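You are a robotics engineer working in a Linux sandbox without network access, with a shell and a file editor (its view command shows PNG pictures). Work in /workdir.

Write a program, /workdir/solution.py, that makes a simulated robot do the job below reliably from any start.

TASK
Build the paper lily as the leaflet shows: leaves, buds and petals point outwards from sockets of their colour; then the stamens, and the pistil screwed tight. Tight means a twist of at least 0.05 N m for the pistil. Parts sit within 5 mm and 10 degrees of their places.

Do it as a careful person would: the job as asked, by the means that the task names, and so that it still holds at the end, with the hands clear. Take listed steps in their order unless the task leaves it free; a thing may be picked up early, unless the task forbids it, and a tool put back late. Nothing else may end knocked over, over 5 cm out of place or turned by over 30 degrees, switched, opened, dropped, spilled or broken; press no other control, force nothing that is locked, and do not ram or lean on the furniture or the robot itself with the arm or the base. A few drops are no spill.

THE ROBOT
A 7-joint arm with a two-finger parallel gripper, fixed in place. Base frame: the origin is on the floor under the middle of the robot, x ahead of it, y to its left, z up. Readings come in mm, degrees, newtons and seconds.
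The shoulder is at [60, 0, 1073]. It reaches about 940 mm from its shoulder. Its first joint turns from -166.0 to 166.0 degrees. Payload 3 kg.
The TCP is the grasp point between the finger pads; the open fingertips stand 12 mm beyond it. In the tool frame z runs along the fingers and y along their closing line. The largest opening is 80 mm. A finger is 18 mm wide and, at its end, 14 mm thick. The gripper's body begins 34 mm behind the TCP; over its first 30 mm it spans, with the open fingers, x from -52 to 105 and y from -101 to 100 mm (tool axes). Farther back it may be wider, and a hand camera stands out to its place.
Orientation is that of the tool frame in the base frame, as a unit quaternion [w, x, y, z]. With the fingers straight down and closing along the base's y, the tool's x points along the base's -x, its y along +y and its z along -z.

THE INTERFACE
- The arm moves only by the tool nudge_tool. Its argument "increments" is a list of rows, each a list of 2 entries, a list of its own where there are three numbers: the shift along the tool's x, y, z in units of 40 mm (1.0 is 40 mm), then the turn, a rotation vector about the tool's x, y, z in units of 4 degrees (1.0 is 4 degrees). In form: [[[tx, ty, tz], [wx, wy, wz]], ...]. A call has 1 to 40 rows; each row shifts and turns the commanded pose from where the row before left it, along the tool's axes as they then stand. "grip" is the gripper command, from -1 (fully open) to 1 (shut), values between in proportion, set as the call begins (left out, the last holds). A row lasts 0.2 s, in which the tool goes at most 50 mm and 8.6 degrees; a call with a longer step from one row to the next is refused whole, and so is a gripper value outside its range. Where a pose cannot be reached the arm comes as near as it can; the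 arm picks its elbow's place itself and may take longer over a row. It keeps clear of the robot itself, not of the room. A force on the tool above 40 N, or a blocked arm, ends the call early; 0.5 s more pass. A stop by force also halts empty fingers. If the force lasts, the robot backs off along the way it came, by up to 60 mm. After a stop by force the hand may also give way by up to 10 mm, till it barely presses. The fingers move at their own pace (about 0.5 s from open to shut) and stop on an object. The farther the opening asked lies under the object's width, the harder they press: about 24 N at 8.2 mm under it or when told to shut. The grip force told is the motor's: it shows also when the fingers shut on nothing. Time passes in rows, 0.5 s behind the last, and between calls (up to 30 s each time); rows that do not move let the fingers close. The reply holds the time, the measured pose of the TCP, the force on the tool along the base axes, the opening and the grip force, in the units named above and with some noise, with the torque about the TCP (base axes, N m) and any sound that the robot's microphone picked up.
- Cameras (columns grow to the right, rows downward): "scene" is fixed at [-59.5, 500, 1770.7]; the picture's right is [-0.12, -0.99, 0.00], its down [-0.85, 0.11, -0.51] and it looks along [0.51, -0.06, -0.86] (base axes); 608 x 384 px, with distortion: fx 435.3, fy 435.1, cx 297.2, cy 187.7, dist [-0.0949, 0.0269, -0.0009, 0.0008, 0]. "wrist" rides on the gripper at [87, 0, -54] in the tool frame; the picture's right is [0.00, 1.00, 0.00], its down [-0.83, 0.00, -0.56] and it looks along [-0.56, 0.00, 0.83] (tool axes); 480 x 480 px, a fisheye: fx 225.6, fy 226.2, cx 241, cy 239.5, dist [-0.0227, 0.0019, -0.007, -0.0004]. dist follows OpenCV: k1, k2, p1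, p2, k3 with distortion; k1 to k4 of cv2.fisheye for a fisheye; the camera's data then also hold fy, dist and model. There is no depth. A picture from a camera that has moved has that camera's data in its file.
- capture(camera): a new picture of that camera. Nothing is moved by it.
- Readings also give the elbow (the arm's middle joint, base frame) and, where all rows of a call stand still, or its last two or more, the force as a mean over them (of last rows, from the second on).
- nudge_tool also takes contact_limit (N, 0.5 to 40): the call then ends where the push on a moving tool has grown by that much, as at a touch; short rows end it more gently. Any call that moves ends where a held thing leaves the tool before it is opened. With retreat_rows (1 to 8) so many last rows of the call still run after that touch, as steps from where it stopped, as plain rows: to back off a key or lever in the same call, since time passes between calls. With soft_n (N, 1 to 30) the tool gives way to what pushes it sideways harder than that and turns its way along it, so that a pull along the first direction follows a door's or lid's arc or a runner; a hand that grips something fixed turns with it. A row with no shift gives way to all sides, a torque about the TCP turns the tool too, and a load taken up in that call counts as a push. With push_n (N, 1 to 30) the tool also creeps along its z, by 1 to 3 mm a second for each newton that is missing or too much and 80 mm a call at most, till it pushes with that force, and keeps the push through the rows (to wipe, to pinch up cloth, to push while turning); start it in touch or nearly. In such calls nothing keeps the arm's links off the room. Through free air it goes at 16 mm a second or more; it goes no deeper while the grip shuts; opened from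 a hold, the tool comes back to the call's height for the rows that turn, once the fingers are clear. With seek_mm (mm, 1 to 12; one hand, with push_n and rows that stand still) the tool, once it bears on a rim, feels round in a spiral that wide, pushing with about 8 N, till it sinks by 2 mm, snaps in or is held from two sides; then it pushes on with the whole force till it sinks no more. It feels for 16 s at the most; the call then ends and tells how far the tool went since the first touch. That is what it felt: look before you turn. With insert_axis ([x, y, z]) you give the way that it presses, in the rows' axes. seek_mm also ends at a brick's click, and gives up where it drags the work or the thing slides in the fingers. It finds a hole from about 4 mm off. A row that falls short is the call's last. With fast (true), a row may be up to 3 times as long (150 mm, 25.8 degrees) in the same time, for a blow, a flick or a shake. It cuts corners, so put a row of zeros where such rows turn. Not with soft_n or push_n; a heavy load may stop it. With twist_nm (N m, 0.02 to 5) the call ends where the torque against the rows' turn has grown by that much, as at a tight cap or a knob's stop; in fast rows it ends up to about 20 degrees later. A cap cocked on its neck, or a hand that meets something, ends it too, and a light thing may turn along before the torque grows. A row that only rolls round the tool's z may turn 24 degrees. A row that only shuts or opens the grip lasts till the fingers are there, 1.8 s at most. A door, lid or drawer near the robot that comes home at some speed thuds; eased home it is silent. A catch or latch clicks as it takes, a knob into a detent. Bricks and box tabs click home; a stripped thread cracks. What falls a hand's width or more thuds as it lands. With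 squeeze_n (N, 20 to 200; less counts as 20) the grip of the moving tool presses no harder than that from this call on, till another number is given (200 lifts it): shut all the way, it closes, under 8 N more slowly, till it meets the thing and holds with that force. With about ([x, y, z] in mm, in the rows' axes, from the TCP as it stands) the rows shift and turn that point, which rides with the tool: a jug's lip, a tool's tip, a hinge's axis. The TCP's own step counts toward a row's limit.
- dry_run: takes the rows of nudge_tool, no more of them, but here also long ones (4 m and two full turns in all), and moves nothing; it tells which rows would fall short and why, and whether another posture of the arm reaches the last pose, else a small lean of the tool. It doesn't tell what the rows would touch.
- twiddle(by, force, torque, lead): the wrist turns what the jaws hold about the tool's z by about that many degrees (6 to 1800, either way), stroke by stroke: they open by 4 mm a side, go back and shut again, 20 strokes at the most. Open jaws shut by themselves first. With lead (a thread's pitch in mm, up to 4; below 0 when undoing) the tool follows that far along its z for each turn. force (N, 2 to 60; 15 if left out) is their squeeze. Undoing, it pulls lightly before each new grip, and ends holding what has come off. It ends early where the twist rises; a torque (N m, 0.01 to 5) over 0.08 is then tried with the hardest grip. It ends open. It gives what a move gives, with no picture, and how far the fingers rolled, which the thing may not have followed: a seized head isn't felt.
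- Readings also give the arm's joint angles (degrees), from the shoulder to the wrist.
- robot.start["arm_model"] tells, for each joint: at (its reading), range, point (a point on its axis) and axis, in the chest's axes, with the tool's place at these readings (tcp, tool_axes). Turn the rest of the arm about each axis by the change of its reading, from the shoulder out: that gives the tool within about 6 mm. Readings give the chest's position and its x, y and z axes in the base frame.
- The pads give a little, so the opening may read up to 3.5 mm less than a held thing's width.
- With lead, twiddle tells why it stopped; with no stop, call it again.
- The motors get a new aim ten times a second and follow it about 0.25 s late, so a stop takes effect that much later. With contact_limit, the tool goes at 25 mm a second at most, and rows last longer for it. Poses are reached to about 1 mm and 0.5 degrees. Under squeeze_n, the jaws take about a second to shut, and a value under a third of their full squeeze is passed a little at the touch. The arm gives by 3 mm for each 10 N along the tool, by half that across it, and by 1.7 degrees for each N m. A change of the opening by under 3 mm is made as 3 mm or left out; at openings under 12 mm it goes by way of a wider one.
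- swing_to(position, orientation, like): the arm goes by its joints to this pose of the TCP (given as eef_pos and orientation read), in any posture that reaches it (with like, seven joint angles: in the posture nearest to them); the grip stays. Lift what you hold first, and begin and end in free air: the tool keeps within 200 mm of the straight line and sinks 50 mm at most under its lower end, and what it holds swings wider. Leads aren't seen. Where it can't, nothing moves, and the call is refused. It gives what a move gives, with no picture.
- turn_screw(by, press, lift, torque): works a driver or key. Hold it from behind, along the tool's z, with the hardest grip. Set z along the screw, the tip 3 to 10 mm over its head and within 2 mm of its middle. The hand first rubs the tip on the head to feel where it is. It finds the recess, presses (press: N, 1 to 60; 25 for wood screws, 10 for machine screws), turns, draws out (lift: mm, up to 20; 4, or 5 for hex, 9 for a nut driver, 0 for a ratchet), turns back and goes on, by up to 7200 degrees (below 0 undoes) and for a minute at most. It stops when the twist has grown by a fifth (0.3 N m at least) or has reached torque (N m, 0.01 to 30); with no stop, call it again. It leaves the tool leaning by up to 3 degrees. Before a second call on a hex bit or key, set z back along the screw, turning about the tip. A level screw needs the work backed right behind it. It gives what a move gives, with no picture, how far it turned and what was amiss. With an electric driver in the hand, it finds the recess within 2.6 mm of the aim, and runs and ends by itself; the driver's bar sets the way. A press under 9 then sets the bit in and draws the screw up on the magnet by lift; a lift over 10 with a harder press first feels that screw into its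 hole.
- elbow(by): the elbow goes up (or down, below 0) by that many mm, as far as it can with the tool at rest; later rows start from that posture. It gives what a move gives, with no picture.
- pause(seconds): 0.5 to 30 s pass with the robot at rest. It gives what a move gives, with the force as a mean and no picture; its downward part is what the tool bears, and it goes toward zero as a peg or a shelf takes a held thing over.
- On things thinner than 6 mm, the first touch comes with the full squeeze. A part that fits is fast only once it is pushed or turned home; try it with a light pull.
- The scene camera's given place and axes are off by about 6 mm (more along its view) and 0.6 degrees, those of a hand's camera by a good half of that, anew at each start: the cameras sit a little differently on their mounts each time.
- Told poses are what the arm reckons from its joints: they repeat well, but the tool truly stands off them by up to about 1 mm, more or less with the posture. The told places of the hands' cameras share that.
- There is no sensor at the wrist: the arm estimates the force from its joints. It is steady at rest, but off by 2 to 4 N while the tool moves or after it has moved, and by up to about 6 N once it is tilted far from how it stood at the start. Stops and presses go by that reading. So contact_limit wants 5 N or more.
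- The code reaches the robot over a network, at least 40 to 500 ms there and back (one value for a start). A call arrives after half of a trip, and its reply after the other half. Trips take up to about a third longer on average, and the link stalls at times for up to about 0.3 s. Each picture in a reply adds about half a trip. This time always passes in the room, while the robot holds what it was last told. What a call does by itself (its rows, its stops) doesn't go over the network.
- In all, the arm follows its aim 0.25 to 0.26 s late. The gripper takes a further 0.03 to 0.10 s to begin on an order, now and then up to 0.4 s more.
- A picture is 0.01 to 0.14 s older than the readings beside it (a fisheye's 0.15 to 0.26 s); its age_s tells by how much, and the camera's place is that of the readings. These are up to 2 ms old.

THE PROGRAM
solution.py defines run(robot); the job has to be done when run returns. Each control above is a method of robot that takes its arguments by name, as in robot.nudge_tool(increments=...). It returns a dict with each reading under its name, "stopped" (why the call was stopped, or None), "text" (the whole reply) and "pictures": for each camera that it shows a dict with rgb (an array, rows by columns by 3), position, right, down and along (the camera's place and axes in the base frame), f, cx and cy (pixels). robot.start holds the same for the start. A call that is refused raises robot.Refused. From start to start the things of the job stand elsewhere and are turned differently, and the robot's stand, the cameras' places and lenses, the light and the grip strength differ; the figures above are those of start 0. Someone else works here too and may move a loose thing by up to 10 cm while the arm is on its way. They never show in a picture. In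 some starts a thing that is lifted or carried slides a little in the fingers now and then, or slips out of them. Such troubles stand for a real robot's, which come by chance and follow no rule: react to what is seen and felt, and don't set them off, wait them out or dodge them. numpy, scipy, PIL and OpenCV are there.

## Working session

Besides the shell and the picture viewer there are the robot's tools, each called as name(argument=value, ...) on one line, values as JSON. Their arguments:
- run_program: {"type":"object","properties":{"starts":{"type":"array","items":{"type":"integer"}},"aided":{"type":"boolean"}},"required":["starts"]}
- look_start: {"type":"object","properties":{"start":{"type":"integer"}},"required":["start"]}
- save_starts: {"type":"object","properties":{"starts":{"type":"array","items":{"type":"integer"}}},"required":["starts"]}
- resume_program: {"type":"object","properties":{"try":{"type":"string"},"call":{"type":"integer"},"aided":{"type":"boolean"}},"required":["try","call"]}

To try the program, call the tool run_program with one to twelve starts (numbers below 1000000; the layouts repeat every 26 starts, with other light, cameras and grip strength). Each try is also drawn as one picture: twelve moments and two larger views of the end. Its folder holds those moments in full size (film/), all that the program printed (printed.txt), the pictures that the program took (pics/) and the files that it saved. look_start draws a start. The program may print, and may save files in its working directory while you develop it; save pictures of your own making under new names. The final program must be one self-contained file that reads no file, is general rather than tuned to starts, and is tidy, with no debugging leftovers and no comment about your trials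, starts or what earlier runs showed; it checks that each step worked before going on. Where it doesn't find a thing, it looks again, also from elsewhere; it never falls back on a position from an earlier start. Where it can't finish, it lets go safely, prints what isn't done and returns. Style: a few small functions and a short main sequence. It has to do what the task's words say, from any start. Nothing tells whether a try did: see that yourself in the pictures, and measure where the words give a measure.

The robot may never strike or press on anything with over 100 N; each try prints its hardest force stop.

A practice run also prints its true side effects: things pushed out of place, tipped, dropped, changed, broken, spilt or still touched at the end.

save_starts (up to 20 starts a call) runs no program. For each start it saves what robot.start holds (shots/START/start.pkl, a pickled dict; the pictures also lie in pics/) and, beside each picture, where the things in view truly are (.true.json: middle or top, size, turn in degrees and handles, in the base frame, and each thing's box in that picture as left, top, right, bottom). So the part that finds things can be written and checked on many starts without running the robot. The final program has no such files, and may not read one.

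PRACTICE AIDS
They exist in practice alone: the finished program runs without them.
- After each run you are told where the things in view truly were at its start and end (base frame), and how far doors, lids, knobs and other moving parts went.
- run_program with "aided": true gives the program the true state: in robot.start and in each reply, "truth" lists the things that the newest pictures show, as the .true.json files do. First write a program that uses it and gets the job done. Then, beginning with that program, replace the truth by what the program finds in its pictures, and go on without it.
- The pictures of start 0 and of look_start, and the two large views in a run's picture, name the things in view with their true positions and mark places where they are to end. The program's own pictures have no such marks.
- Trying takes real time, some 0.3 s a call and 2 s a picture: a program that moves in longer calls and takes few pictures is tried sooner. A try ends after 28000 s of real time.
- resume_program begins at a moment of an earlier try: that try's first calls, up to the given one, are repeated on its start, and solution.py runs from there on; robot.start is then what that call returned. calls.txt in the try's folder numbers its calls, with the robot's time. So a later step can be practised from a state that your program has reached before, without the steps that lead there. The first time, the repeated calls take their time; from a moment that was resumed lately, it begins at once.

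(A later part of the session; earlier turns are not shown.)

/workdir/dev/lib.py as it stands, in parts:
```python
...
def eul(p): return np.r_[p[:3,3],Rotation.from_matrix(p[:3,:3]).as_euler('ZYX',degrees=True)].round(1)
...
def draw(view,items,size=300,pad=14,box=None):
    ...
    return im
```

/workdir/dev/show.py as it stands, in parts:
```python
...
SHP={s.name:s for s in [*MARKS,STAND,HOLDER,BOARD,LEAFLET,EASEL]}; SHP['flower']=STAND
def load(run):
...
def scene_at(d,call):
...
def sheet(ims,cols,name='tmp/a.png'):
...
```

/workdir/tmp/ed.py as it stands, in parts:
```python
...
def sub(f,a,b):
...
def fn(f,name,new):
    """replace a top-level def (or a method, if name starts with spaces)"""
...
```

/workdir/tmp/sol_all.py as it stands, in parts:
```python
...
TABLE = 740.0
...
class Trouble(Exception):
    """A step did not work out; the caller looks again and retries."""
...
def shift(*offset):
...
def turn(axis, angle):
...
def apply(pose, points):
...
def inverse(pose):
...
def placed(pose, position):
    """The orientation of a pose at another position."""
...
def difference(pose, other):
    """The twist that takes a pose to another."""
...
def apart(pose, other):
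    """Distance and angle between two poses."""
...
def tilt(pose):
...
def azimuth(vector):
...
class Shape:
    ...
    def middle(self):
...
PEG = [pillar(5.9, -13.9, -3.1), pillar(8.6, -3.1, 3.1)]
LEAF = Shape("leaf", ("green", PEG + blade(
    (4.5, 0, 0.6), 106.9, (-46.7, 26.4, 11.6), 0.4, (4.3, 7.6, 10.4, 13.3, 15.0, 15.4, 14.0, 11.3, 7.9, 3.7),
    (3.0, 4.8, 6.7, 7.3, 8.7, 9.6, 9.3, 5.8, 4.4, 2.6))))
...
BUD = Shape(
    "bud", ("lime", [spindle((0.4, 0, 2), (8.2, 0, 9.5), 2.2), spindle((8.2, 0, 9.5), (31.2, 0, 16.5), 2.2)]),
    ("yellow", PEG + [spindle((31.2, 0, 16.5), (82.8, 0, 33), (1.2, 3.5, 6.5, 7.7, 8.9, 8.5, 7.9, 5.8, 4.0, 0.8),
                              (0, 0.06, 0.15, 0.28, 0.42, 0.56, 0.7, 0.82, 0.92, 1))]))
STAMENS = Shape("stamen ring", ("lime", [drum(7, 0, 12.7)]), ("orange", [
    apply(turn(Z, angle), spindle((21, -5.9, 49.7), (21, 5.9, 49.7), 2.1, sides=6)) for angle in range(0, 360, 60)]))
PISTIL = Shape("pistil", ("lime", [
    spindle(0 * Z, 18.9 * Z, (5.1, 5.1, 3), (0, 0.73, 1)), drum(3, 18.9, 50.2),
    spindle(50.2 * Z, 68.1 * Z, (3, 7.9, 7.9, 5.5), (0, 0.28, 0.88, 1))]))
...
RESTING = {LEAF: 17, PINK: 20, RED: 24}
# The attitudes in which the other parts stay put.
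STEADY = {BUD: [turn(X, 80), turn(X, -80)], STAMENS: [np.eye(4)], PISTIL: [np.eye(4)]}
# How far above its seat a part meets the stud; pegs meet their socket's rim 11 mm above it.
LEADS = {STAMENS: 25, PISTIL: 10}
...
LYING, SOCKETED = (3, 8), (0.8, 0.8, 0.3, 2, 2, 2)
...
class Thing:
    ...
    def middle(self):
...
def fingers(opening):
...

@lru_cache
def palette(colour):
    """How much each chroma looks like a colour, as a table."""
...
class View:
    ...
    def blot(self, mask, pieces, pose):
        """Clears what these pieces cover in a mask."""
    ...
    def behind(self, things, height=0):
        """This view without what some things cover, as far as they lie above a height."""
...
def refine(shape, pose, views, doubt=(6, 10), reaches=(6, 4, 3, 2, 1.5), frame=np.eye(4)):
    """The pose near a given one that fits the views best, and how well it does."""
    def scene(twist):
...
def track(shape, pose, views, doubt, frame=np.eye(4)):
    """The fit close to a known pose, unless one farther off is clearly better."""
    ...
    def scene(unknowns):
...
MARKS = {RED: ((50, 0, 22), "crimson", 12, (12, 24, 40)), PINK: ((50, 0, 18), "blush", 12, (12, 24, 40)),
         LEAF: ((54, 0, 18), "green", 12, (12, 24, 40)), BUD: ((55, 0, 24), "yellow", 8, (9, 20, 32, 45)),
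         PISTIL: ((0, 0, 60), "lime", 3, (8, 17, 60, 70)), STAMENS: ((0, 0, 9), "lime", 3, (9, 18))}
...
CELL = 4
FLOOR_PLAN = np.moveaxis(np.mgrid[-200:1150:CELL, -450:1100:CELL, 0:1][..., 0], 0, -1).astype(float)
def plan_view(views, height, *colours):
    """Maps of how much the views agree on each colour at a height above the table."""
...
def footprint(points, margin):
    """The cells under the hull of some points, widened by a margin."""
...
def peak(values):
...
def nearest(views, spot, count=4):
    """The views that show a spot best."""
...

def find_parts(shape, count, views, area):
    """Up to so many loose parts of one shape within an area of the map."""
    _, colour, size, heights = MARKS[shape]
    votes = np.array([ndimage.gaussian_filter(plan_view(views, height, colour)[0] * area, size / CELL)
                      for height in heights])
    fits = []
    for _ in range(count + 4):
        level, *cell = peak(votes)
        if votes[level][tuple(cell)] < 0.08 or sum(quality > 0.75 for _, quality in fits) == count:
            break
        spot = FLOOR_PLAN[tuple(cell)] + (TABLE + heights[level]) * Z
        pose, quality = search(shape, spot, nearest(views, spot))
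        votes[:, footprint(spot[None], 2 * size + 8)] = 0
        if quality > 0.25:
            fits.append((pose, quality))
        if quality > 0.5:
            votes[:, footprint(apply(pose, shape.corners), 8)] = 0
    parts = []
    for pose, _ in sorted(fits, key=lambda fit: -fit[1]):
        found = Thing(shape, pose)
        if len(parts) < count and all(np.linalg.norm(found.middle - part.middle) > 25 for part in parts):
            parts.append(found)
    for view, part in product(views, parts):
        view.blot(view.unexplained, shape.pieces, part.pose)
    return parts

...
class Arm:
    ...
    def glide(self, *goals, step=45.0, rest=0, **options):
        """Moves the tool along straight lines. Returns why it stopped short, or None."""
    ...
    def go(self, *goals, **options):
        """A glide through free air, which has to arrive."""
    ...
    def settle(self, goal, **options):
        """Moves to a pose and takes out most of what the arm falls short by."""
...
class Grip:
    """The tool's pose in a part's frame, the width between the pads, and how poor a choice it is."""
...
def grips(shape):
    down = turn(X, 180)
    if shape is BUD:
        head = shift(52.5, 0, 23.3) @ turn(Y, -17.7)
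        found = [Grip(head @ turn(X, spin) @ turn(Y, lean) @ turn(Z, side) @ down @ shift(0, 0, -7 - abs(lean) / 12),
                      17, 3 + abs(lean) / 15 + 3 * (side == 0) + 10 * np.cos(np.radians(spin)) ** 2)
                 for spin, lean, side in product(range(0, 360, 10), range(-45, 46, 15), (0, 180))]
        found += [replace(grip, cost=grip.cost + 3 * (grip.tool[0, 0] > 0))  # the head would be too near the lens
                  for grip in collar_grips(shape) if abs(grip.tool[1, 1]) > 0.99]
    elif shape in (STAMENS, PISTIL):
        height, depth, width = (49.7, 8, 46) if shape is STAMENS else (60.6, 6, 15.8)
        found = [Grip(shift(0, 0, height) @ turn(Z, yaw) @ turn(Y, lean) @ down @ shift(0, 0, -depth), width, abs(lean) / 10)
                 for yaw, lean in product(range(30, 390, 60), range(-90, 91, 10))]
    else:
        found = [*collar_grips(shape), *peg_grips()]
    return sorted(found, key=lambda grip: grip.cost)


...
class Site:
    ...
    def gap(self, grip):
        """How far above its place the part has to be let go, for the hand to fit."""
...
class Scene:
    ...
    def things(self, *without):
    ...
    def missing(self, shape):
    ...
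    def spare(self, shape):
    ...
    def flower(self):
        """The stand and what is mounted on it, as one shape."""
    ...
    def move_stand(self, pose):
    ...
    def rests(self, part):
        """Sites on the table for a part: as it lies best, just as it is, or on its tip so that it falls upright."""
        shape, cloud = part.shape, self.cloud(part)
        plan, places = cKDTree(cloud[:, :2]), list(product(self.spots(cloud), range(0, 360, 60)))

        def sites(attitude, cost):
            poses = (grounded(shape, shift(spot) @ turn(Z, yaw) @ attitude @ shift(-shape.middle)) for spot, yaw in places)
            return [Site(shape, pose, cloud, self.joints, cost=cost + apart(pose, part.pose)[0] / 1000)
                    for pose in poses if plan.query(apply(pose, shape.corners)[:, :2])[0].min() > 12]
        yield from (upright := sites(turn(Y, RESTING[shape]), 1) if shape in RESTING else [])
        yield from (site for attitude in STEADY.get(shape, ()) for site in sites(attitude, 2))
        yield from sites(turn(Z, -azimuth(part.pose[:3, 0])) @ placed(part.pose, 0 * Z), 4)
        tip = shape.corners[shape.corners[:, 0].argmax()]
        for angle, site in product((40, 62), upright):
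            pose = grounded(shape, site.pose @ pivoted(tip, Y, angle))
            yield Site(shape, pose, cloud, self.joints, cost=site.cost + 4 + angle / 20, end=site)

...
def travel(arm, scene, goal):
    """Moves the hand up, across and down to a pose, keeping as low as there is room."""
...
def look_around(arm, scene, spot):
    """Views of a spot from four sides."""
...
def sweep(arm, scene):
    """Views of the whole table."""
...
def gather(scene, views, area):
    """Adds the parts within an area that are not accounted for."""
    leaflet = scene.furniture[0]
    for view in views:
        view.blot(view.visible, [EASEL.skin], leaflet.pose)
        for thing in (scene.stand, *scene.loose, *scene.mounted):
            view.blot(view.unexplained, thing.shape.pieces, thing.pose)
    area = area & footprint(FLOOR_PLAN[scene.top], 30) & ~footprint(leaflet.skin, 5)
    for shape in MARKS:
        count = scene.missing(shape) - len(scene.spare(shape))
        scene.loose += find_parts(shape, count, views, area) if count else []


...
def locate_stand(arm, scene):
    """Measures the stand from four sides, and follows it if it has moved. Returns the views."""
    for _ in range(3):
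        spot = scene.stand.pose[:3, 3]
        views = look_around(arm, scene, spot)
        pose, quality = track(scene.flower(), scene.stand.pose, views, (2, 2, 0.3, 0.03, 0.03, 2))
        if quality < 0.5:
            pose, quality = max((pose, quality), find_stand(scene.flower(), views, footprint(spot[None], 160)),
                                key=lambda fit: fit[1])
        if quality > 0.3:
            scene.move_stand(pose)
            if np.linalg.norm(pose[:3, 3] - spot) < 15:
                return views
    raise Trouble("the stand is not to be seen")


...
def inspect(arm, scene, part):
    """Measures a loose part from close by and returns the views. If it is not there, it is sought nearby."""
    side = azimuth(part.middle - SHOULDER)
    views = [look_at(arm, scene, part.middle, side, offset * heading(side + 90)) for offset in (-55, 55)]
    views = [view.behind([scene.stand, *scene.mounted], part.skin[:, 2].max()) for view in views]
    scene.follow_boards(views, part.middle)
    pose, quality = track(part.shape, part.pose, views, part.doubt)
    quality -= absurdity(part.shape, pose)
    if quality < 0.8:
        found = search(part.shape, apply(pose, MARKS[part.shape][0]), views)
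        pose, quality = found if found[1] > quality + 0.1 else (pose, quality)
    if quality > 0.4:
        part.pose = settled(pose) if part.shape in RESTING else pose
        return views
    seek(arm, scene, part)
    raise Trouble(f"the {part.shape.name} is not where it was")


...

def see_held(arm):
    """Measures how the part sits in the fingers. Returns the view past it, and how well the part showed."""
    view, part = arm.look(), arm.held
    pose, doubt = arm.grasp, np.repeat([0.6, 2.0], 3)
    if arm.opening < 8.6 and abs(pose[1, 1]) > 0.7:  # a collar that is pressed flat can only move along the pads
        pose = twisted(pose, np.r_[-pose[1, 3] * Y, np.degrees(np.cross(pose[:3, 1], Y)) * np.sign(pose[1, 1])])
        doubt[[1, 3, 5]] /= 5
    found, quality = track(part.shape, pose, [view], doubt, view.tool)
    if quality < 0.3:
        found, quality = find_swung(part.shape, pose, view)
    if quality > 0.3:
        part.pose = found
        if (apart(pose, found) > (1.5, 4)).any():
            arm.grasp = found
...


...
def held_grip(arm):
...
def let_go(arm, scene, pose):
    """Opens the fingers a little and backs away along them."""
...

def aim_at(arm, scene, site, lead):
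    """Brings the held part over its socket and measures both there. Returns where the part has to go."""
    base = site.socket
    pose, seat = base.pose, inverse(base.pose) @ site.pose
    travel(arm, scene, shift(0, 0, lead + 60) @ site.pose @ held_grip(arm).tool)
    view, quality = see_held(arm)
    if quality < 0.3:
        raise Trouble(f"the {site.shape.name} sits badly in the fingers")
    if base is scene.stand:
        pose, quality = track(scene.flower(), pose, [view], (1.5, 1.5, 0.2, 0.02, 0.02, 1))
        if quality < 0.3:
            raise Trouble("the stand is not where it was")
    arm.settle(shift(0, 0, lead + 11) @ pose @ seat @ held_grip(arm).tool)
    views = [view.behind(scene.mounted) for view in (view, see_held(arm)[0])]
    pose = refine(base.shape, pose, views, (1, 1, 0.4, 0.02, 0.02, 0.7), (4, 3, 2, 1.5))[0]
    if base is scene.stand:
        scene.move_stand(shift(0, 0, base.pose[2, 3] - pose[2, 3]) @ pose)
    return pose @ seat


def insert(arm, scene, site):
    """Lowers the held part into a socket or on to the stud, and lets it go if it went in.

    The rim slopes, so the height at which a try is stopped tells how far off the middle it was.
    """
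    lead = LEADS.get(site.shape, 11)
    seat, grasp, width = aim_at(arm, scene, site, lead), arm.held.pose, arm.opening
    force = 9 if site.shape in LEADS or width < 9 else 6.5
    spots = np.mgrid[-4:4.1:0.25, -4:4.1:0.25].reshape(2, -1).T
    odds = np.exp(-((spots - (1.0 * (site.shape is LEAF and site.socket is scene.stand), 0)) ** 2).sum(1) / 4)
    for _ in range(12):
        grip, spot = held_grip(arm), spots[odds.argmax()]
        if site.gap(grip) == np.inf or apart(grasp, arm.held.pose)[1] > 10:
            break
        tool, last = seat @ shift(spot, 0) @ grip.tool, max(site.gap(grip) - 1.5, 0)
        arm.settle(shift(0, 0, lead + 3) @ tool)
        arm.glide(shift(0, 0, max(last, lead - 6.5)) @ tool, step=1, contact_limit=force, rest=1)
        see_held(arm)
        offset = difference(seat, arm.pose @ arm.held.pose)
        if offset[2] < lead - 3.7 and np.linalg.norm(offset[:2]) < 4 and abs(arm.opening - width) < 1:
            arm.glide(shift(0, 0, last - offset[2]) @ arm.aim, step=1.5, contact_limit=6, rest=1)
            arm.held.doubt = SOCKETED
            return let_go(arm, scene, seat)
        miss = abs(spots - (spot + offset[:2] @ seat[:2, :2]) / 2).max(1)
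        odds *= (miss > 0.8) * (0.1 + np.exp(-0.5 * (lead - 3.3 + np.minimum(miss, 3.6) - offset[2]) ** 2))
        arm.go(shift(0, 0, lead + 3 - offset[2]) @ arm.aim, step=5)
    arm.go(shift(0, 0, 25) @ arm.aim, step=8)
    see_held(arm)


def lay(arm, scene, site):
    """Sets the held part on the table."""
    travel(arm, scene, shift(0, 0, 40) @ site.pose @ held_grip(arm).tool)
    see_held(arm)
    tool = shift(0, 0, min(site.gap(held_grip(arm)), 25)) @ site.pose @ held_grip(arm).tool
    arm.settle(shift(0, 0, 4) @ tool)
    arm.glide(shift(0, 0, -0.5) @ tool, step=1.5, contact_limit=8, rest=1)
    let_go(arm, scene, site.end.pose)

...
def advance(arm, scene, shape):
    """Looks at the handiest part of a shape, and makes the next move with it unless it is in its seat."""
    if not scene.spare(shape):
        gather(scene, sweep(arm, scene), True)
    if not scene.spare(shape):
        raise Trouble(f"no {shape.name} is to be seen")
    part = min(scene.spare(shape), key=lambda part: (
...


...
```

```bash
cd /workdir && ./py dev/ins.py red $(cd runs; ls -d 037_* 035_*) | cut -c1-150
```

```text
28 c948 red  r-27 l0.6o q 44 44 3 (-0.0 0.3 4.8) 1 ok
28 c986 red  r0 l3.7i q 62 73 67 62 (1.3 0.6 6.3) 1 ok
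28 c1065 red  r24 l0.2o q 59 52 29 (0.2 -0.1 3.4) 1 ok
28 c1104 red  r0 l-0.3o q 42 42 63 0 (-0.5 0.2 4.9) 1 ok
28 c1348 red  r0 l-5.8o q 56 46 0 (0.3 0.1 4.4) 1 ok
28 c1390 red  r0 l0.8o q 37 40 64 0 (-0.1 -0.0 4.8) 1 ok
37 c517 red  r0 l-2.7o q 53 58 16 86 0 (0.5 0.7 7.0) (1.2 -0.5 8.0) (0.9 0.2 38.4) (190.3 -55.5 162.3) 6 ok
37 c540 red  r0 l-2.7o q 48 44 86 0 (-0.3 0.4 5.1) 1 ok
37 c590 red  r16 l21.6i q 92 98 24 (-0.3 -0.5 4.2) 1 ok
37 c629 red  r0 l0.6o q 38 36 69 0 (-0.1 0.2 9.3) (-0.1 -0.6 9.3) (0.8 0.3 10.8) (-0.8 -0.1 5.4) 4 ok
37 c693 red  r24 l1.7o q 64 63 31 (0.0 0.2 4.9) 1 ok
37 c729 red  r0 l0.2i q 83 57 63 67 (0.1 -0.2 12.9) (0.2 0.7 12.7) (-0.3 -3.4 12.6) (-3.6 0.1 12.3) 5 ok
28 c951 red  r0 l-0.1o q 41 54 0 (0.5 0.8 4.4) 1 ok
28 c988 red  r-0 l2.9i q 73 57 69 63 (1.5 0.4 6.4) 1 ok
28 c1091 red  r-3 l1.0o q 46 45 18 (0.7 -0.4 47.0) (-916.7 -175.5 29.9) 2 ok
28 c1169 red  r32 l5.7i q 97 97 30 (0.3 -0.1 5.5) 1 ok
28 c1208 red  r-0 l1.1i q 87 67 53 61 (0.5 -0.1 5.8) 1 ok
28 c1255 red  r24 l0.7o q 56 60 25 (0.2 -0.8 4.6) 1 ok
28 c1335 red  r0 l-0.1o q 41 44 66 0 (-0.4 0.0 4.8) 1 ok
29 c758 red  r24 l-23.5i q 87 85 29 (-0.0 -0.2 5.6) 1 ok
29 c796 red  r-1 l1.9i q 95 61 70 67 (0.3 0.5 8.9) (-7.4 -0.2 1.9) (-0.3 -0.5 8.8) (-0.6 -0.9 35.7) 5 TR
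29 c823 red  r-0 l8.5i q 1 0 TR
29 c876 red  r24 l-23.2o q 66 66 27 (-0.1 0.4 9.6) (-1.1 -0.2 5.6) 2 ok
29 c917 red  r-2 l-4.4i q 82 41 70 67 (-10.2 -0.2 3.6) (-11.9 -0.1 12.6) (-0.4 -0.4 5.4) 3 ok
29 c1052 red  r25 l-0.0o q 55 57 24 (0.1 -0.3 3.3) 1 ok
29 c1089 red  r0 l0.8o q 46 44 75 0 (-0.6 -0.0 5.1) 1 ok
29 c1183 red  r0 l-0.0o q 43 43 68 0 (-0.4 0.0 9.1) (1.1 -0.4 11.5) (-1.5 0.1 5.3) 3 ok
32 c585 red  r1 l2.0o q 51 61 18 81 0 (-1.9 -1.4 10.8) (-1.7 0.1 37.8) (252.3 -53.0 163.0) (253.2 -51.5 115.9) 5 ok
32 c603 red  r1 l2.0o q 30 35 81 0 (-1.1 0.5 5.5) 1 ok
32 c648 red  r0 l43.7i q 76 51 72 66 71 71 71 73 (-7.0 0.4 3.9) (-0.7 0.2 39.1) (-26.4 -14.2 71.7) (-27.2 -14.8 23.1) 11 ok
32 c667 red  r0 l43.7i q 70 68 71 71 71 73 (-7.2 -0.6 1.8) (-8.8 -0.8 37.5) (-30.7 19.9 73.6) (-22.6 8.5 25.3) 7 ok
32 c683 red  r0 l43.7i q 43 60 71 73 (-7.5 -0.1 10.6) (-8.0 -0.1 39.0) (500.7 300.9 -59.3) 3 ok
32 c752 red  r-1 l0.9i q 92 81 24 71 71 (1.3 -0.7 11.9) (3.8 -0.7 13.8) (-0.7 -0.3 11.8) (-0.4 -1.1 38.3) 9 ok
32 c781 red  r-1 l0.9i q 100 79 71 71 (-0.3 -0.0 9.5) (0.5 0.2 10.5) (-0.7 -0.2 5.7) 3 ok
32 c838 red  r-0 l-13.7o q 65 64 0 (0.1 0.0 5.0) 1 ok
32 c879 red  r3 l0.3i q 94 79 71 67 (-5.3 0.4 1.1) (-0.1 -0.1 8.2) (-1.3 -0.1 8.4) (-1.0 -1.8 4.7) 4 ok
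35 c739 red  r0 l6.0i q 91 97 70 70 (-0.1 0.1 4.8) 1 ok
35 c786 red  r1 l-5.6o q 59 46 0 (-0.2 0.2 5.1) 1 ok
35 c825 red  r2 l-8.9i q 92 68 66 69 (-8.6 -0.1 1.8) (-10.5 0.0 9.8) (-6.7 -0.1 5.3) (-0.1 0.6 4.5) 4 ok
36 c760 red  r0 l0.5o q 46 45 86 0 (0.1 -0.0 6.1) 1 ok
36 c815 red  r25 l-0.1o q 63 63 20 (-0.2 -0.5 4.1) 1 ok
36 c851 red  r0 l-1.0i q 86 49 63 64 (1.2 -0.1 6.0) 1 ok
36 c983 red  r15 l-12.7o q 61 64 1 (-0.5 -1.4 4.5) 1 ok
36 c1017 red  r0 l-0.1i q 66 41 70 69 69 70 (-8.2 0.1 8.0) (-0.5 -0.0 36.3) (-0.8 0.3 71.2) (-0.8 0.7 22.6) 5 ok
36 c1035 red  r0 l-0.1i q 63 51 69 70 (0.2 0.2 4.9) 1 ok
```

```bash
cd /workdir && ./lg 037_start29 796 823 "see_held|insert|let_go|TROU|cl[0-9]"; ./lg 037_start35 825 850 "see_held|insert|let_go|TROU|cl[0-9]"
```

```text
c796 f210 see_held red petal v 150 q 0.94 (0.94 0.92) d -0.5 -0.0 -0.4 -0.3 -0.6 0.3
c796 insert stand(595.1 278.5 855.7 -104.2 0.0 0.0) gap 0.7
c800 f213 see_held red petal v 151 q 0.95 (0.95 0.60) d -0.2 0.1 0.1 0.3 -0.6 -0.4
c804 f215 see_held red petal v 152 q 0.61 (0.61 0.49) d 0.0 0.1 0.1 -0.1 0.6 -0.0
c807 cl9 op 8.4 g25 F -0.2 -0.1 2.0 stopped in row 10
c809 f217 see_held red petal v 153 q 0.16 (0.16 0.17) d 0.3 0.1 0.2 -0.0 0.4 -0.1
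c814 f221 see_held red petal v 154 q 0.52 (0.05 0.52) d 7.9 0.1 3.1 -0.7 -1.1 -0.0
c819 f222 see_held red petal v 155 q 0.06 (0.06 0.37) d -0.0 -0.0 -0.1 0.0 0.2 -0.0
c823 f226 see_held red petal v 156 q 0.02 (0.02 0.05) d -0.1 -0.0 -0.0 0.0 0.0 0.0
c823 insert stand(595.1 278.5 855.7 -104.2 0.0 0.0) gap 2.3
c825 f216 see_held red petal v 161 q 0.84 (0.84 0.75) d 0.1 -0.2 -0.3 0.1 -1.4 0.1
c825 insert stand(611.4 445.5 855.5 -84.7 0.0 0.2) gap 1.4
c829 f219 see_held red petal v 162 q 0.92 (0.92 0.96) d 0.3 -0.2 -0.0 0.2 -0.9 0.0
c834 f221 see_held red petal v 163 q 0.68 (0.68 0.45) d 0.5 -0.2 0.1 0.3 1.0 -0.1
c838 f223 see_held red petal v 164 q 0.50 (0.16 0.50) d 8.9 -0.0 3.4 0.4 -1.5 0.1
c845 f224 see_held red petal v 165 q 0.56 (0.06 0.56) d 10.9 -0.1 -3.7 1.1 10.0 -0.1
```

```bash
cd /workdir && S=330 P=60 C=4 ./py dev/show.py 037_start29 f213 f215 f217 f221
```

```text
(no output)
```

View /workdir/tmp/a.png

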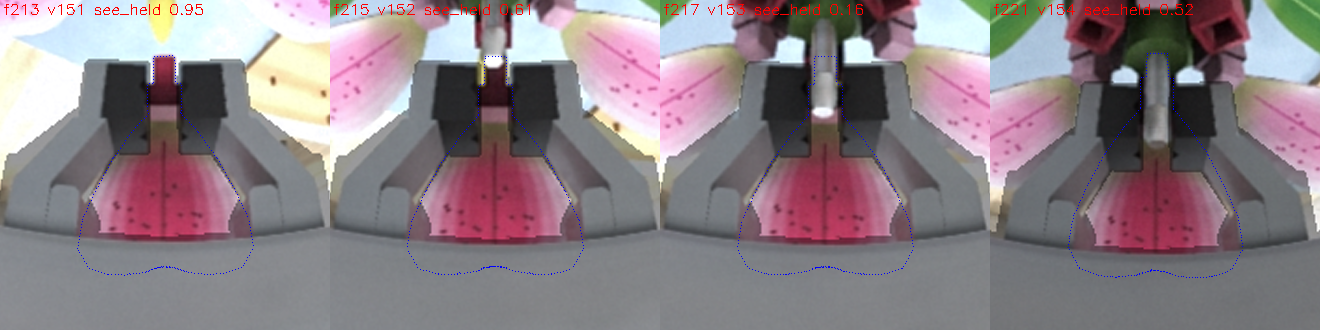

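```bash
cd /workdir && cp -r src tmp/src_v5 && cat > tmp/e.py <<'EOF'
from ed import *
sub('p6','def see_held(arm):\n    """Measures how the part sits in the fingers. Returns the view past it, and how well the part showed."""',
 'def see_held(arm, least=0.3):\n    """Measures how the part sits in the fingers, if it shows well enough. Returns the view past it, and how well."""')
sub('p6','    if quality > 0.3:\n        part.pose = found','    if quality > least:\n        part.pose = found')
fn('p6','aim_at','''
def aim_at(arm, scene, site, lead):
    """Brings the held part over its socket and measures both there.

    Returns where the part has to go, and how well it has to show for a fit to be trusted next to the socket.
    """
    base = site.socket
    pose, seat = base.pose, inverse(base.pose) @ site.pose
    travel(arm, scene, shift(0, 0, lead + 60) @ site.pose @ held_grip(arm).tool)
    view, quality = see_held(arm)
    least = max(0.78 * quality, 0.3)
    if quality < 0.3:
        raise Trouble(f"the {site.shape.name} sits badly in the fingers")
    if base is scene.stand:
        pose, quality = track(scene.flower(), pose, [view], (1.5, 1.5, 0.2, 0.02, 0.02, 1))
        if quality < 0.3:
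            raise Trouble("the stand is not where it was")
    arm.settle(shift(0, 0, lead + 11) @ pose @ seat @ held_grip(arm).tool)
    views = [view.behind(scene.mounted) for view in (view, see_held(arm, least)[0])]
    pose = refine(base.shape, pose, views, (1, 1, 0.4, 0.02, 0.02, 0.7), (4, 3, 2, 1.5))[0]
    if base is scene.stand:
        scene.move_stand(shift(0, 0, base.pose[2, 3] - pose[2, 3]) @ pose)
    return pose @ seat, least
''')
fn('p6','insert','''
def insert(arm, scene, site):
    """Lowers the held part into a socket or on to the stud, and lets it go if it went in.

    The rim slopes, so the height at which a try is stopped tells how far off the middle it was.
    A part that is hidden down there is lifted and looked at, and put back the same way if it was in.
    """
    lead = LEADS.get(site.shape, 11)
    seat, least = aim_at(arm, scene, site, lead)
    grasp, width, entered = arm.held.pose, arm.opening, False
    force = 9 if site.shape in LEADS or width < 9 else 6.5
    spots = np.mgrid[-4:4.1:0.25, -4:4.1:0.25].reshape(2, -1).T
    odds = np.exp(-((spots - (1.0 * (site.shape is LEAF and site.socket is scene.stand), 0)) ** 2).sum(1) / 4)
    for _ in range(12):
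        grip, spot = held_grip(arm), spots[odds.argmax()]
        if site.gap(grip) == np.inf or apart(grasp, arm.held.pose)[1] > 10:
            break
        tool, last = seat @ shift(spot, 0) @ grip.tool, max(site.gap(grip) - 1.5, 0)
        arm.settle(shift(0, 0, lead + 3) @ tool)
        arm.glide(shift(0, 0, max(last, lead - 6.5)) @ tool, step=1, contact_limit=force, rest=1)
        low, hidden = arm.pose, see_held(arm, least)[1] < least and not entered
        if hidden:
            arm.go(shift(0, 0, lead + 25) @ tool, step=5)
            see_held(arm, least)
        offset = difference(seat, low @ arm.held.pose)
        entered = offset[2] < lead - 3.7 and np.linalg.norm(offset[:2]) < 4 and abs(arm.opening - width) < 1
        if entered and not hidden:
            arm.glide(shift(0, 0, last - offset[2]) @ arm.aim, step=1.5, contact_limit=6, rest=1)
            arm.held.doubt = SOCKETED
            return let_go(arm, scene, seat)
        if not entered:
            miss = abs(spots - (spot + offset[:2] @ seat[:2, :2]) / 2).max(1)
            odds *= (miss > 0.8) * (0.1 + np.exp(-0.5 * (lead - 3.3 + np.minimum(miss, 3.6) - offset[2]) ** 2))
        if not hidden:
            arm.go(shift(0, 0, lead + 3 - offset[2]) @ arm.aim, step=5)
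    arm.go(shift(0, 0, 25) @ arm.aim, step=8)
    see_held(arm)
''')
sub('p1','STEADY = {BUD: [turn(X, 80), turn(X, -80)],','STEADY = {BUD: [turn(X, 80), turn(X, -80), turn(Y, 27)],')
sub('p5','placed(part.pose, 0 * Z), 4)','placed(part.pose, 0 * Z), 4 if shape in RESTING else 15)')
sub('p4','''        height, depth, width = (49.7, 8, 46) if shape is STAMENS else (60.6, 6, 15.8)
        found = [Grip(shift(0, 0, height) @ turn(Z, yaw) @ turn(Y, lean) @ down @ shift(0, 0, -depth), width, abs(lean) / 10)
                 for yaw, lean in product(range(30, 390, 60), range(-90, 91, 10))]
''','''        found = round_grips(shape)
''')
sub('p4','''@lru_cache
def grips(shape):''','''def round_grips(shape):
    """Pinches across the anthers or the pistil's head; with a corner of the pads for a part that lies on its side."""
    height, depth, width = (49.7, 8, 46) if shape is STAMENS else (60.6, 6, 15.8)
    kinds = [(30, 0, depth, 0)] + ([(0, 0, depth, 4)] if shape is STAMENS else [(30, side, 8.5, 3) for side in (5, -5)])
    for (first, offset, depth, cost), yaw, lean in product(kinds, range(0, 360, 60), range(-90, 91, 10)):
        axes = turn(Z, first + yaw) @ turn(Y, lean) @ turn(X, 180)
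        yield Grip(shift(0, 0, height) @ axes @ shift(offset, 0, -depth), width, cost + abs(lean) / 10)


@lru_cache
def grips(shape):''')
fn('p6','settled','''
def settled(shape, pose):
    """A pose with the peg's end on the table or on a board, if it is nearly there; or a lying pistil's, unrolled."""
    if shape is PISTIL and tilt(pose) > 30:
        return pose @ turn(Z, azimuth(pose[2]) + 90)
    height = apply(pose, PEG[0])[:, 2].min() - TABLE
    return shift(0, 0, round(height, -1) - height) @ pose if shape in RESTING and height < 15 and tilt(pose) < 90 else pose
''')
sub('p6','part.pose = settled(pose) if part.shape in RESTING else pose','part.pose = settled(part.shape, pose)')
# parts that hang on the flower
sub('p2','''def find_parts(shape, count, views, area):
    """Up to so many loose parts of one shape within an area of the map."""
    _, colour, size, heights = MARKS[shape]
    votes = np.array([ndimage.gaussian_filter(plan_view(views, height, colour)[0] * area, size / CELL)
                      for height in heights])
''','''def find_parts(shape, count, views, area, heights):
    """Up to so many loose parts of one shape, with their marks at about these heights within an area of the map."""
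    _, colour, size, _ = MARKS[shape]
    votes = np.array([ndimage.gaussian_filter(plan_view(views, height, colour)[0] * area, size / CELL)
                      for height in heights])
''')
sub('p6','''    for shape in MARKS:
        count = scene.missing(shape) - len(scene.spare(shape))
        scene.loose += find_parts(shape, count, views, area) if count else []
''','''    for shape in MARKS:
        count = scene.missing(shape) - len(scene.spare(shape))
        scene.loose += find_parts(shape, count, views, area, MARKS[shape][3]) if count else []
''')
EOF
cd tmp && python3 e.py; cd ..; ./sm 037_start27 300 520 "search|seek|gather" | head -70
```

```text
c310 held-plan -0.8 0 0.5 0 -0.4 0
c310 insert stand(350 417 775 33 0 0) gap 1.8
c322 cl9 op 8.1 g24 F 0.1 -0.3 -0.4 stopped in row 9
c327 cl9 op 8.1 g25 F 1.2 -1.1 -0.6 stopped in row 6
c337 cl6 op 8.1 g24 F 1.1 -2.1 -0.5 stopped in row 6
c337 let_go off -0.2 -0.4 1.6 0.2 -0.3 0.2
c339 leaf m2 cpu64
c348 @leaf 350 417 776 32 3.3 0.4 r552 low 22
c348 bud m3 cpu64
c356 @bud 564 102 754 -91 1.4 95 r490 low 2.0
c356 carry none
c356 stroke -> op0 x64 about x0 35 r-0l0o at 47 3.1 43 st425 exp 564 102 754 -56 1.4 95
c366 bud m3 cpu66
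c373 @bud 574 99 753 -58 0 101 r524 low 0.2
c373 carry 15 r-100l15i stand(309 409 854 93 0 0) gap 0
c388 held-plan -0.4 0 -0.4 0.2 0 0.1
c388 insert stand(309 409 854 93 0 0) gap 0
c403 let_go off 0.2 0.9 0.8 0 0.2 -0.2
c405 bud m3 cpu69
c413 @bud 309 409 855 93 2.6 0.8 r512 low 101
c413 carry 5.9 r0l36i stand(307 439 775 93 0 0) gap 1.4
c424 TROUBLE the bud slipped out of the fingers
c438 bud m3 cpu71
c448 f121 search bud v 87 88 q 0.20 d -45 11 27 -109 57 -27
c448 seek 
c461 gather 
c461 TROUBLE the bud is not where it was
c475 bud m3 cpu73
c482 @bud 600 -48 744 31 -1.4 81 r583 low -0.3
c482 carry 14 r-80l15i stand(326 383 855 -26 0 0) gap 0
c494 held-plan 0.5 0 -0.9 0.1 0.9 0
c494 insert stand(326 383 855 -26 0 0) gap 0
c507 let_go off 0.8 -0.2 0.6 0.2 0.6 -0.5
c509 bud m3 cpu76
c518 @bud 327 382 855 -27 1.4 0.2 r473 low 101
c518 carry 5.8 r0l36i stand(308 439 775 93 0 0) gap 1.4
```

```bash
cd /workdir && cat > tmp/e.py <<'EOF'
from ed import *
fn('p2','find_parts','''
def find_parts(shape, count, views, area, heights, known):
    """Up to so many more parts of one shape, with their marks at about these heights within an area of the map."""
    _, colour, size, _ = MARKS[shape]
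    votes = np.array([ndimage.gaussian_filter(plan_view(views, height, colour)[0] * area, size / CELL)
                      for height in heights])
    fits = []
    for _ in range(count + 4):
        level, *cell = peak(votes)
        if votes[level][tuple(cell)] < 0.08 or sum(quality > 0.75 for _, quality in fits) == count:
            break
        spot = FLOOR_PLAN[tuple(cell)] + (TABLE + heights[level]) * Z
        pose, quality = search(shape, spot, nearest(views, spot))
        votes[:, footprint(spot[None], 2 * size + 8)] = 0
        if quality > 0.25:
            fits.append((pose, quality))
        if quality > 0.5:
            votes[:, footprint(apply(pose, shape.corners), 8)] = 0
    parts = []
    for pose, _ in sorted(fits, key=lambda fit: -fit[1]):
        found = Thing(shape, pose)
        if len(parts) < count and all(np.linalg.norm(found.middle - part.middle) > 20 for part in parts + known):
            parts.append(found)
    for view, part in product(views, parts):
        view.blot(view.unexplained, shape.pieces, part.pose)
    return parts
''')
sub('p6','''    for shape in MARKS:
        count = scene.missing(shape) - len(scene.spare(shape))
        scene.loose += find_parts(shape, count, views, area, MARKS[shape][3]) if count else []
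''','''    levels = [(shape, area, MARKS[shape][3]) for shape in MARKS]
    if scene.mounted:  # a part may have fallen on the flower
        levels += [(shape, area & footprint(scene.stand.middle[None], 150), range(50, 180, 15)) for shape in MARKS]
    for shape, region, heights in levels:
        if count := scene.missing(shape) - len(scene.spare(shape)):
            known = [part for part in scene.things() if part.shape is shape]
            scene.loose += find_parts(shape, count, views, region, heights, known)
''')
EOF
cd tmp && python3 e.py; cd ..; cat > tmp/t10.py <<'EOF'
from show import *
d,view=load(sys.argv[1]); call=int(sys.argv[2])
S=scene_at(d,call)
ids=[i for i,v in enumerate(d['views']) if v['call']<=call][-4:]
part=min(S.spare(SHP[sys.argv[3]]),key=lambda p:np.linalg.norm(p.middle-S.stand.middle)); S.loose.remove(part)
views=[view(i) for i in ids]; n=len(S.loose)
_s=search
import lib
def search(shape,spot,v):
    p,q=_s(shape,spot,v); print('search',shape.name,spot,eul(p),round(q,2)); return p,q
lib.search=search
t=time.time(); gather(S,views,footprint(part.middle[None],170)); print(time.time()-t)
for p in S.loose[n:]:
    print(p.shape.name,eul(p.pose)); sheet([draw(view(i),[(p.shape,p.pose)],300,pad=120) for i in ids],4)
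EOF
./py tmp/t10.py 037_start27 461 bud
```

```text
0.8306121826171875
```

```bash
cd /workdir && S=330 C=4 ./py dev/show.py 037_start27 v89 v90 v91 v92
```

```text
(no output)
```

View /workdir/tmp/a.png

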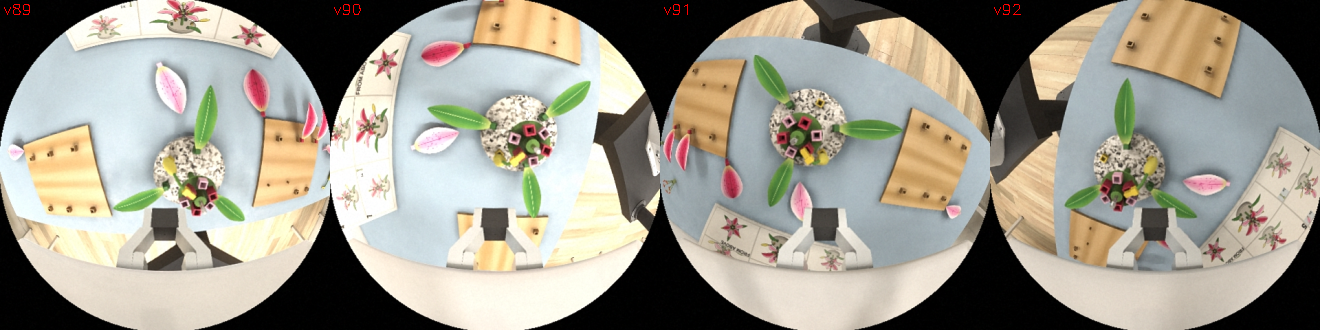

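```bash
cd /workdir && cat > tmp/e.py <<'EOF'
from ed import *
sub('p6','''            view.blot(view.unexplained, thing.shape.pieces, thing.pose)
''','''            coloured = [piece for piece, colour in zip(thing.shape.pieces, thing.shape.colours) if colour != "stone"]
            view.blot(view.unexplained, coloured, thing.pose)
''')
sub('p6','range(50, 180, 15)','range(35, 180, 15)')
EOF
cd tmp && python3 e.py; cd ..; ./py tmp/t10.py 037_start27 461 bud
```

```text
search bud [308. 438. 785.] [310.6 417.6 854.8 126.4  49.6 153.7] 0.42
search bud [332. 442. 749.] [369.5 418.1 757.  146.1   2.6 -36.1] 0.22
search bud [284. 430. 749.] [245.9 406.1 757.2  33.9   4.4   8.9] 0.2
search bud [288. 454. 749.] [ 309.2  436.9  813.3  124.7   59.  -176.8] -0.25
search bud [328. 418. 749.] [ 363.7  418.8  789.3  148.5    8.1 -149.5] 0.18
2.921064615249634
bud [310.6 417.6 854.8 126.4  49.6 153.7]
```

```bash
cd /workdir && cat > tmp/e.py <<'EOF'
from ed import *
sub('p7','''    if not scene.spare(shape):
        gather(scene, sweep(arm, scene), True)
''','''    if len(scene.spare(shape)) < scene.missing(shape):
        gather(scene, sweep(arm, scene) + look_around(arm, scene, scene.stand.middle), True)
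''')
EOF
cd tmp && python3 e.py; cd ..; ./mk
```

```text
1892 solution.py
```

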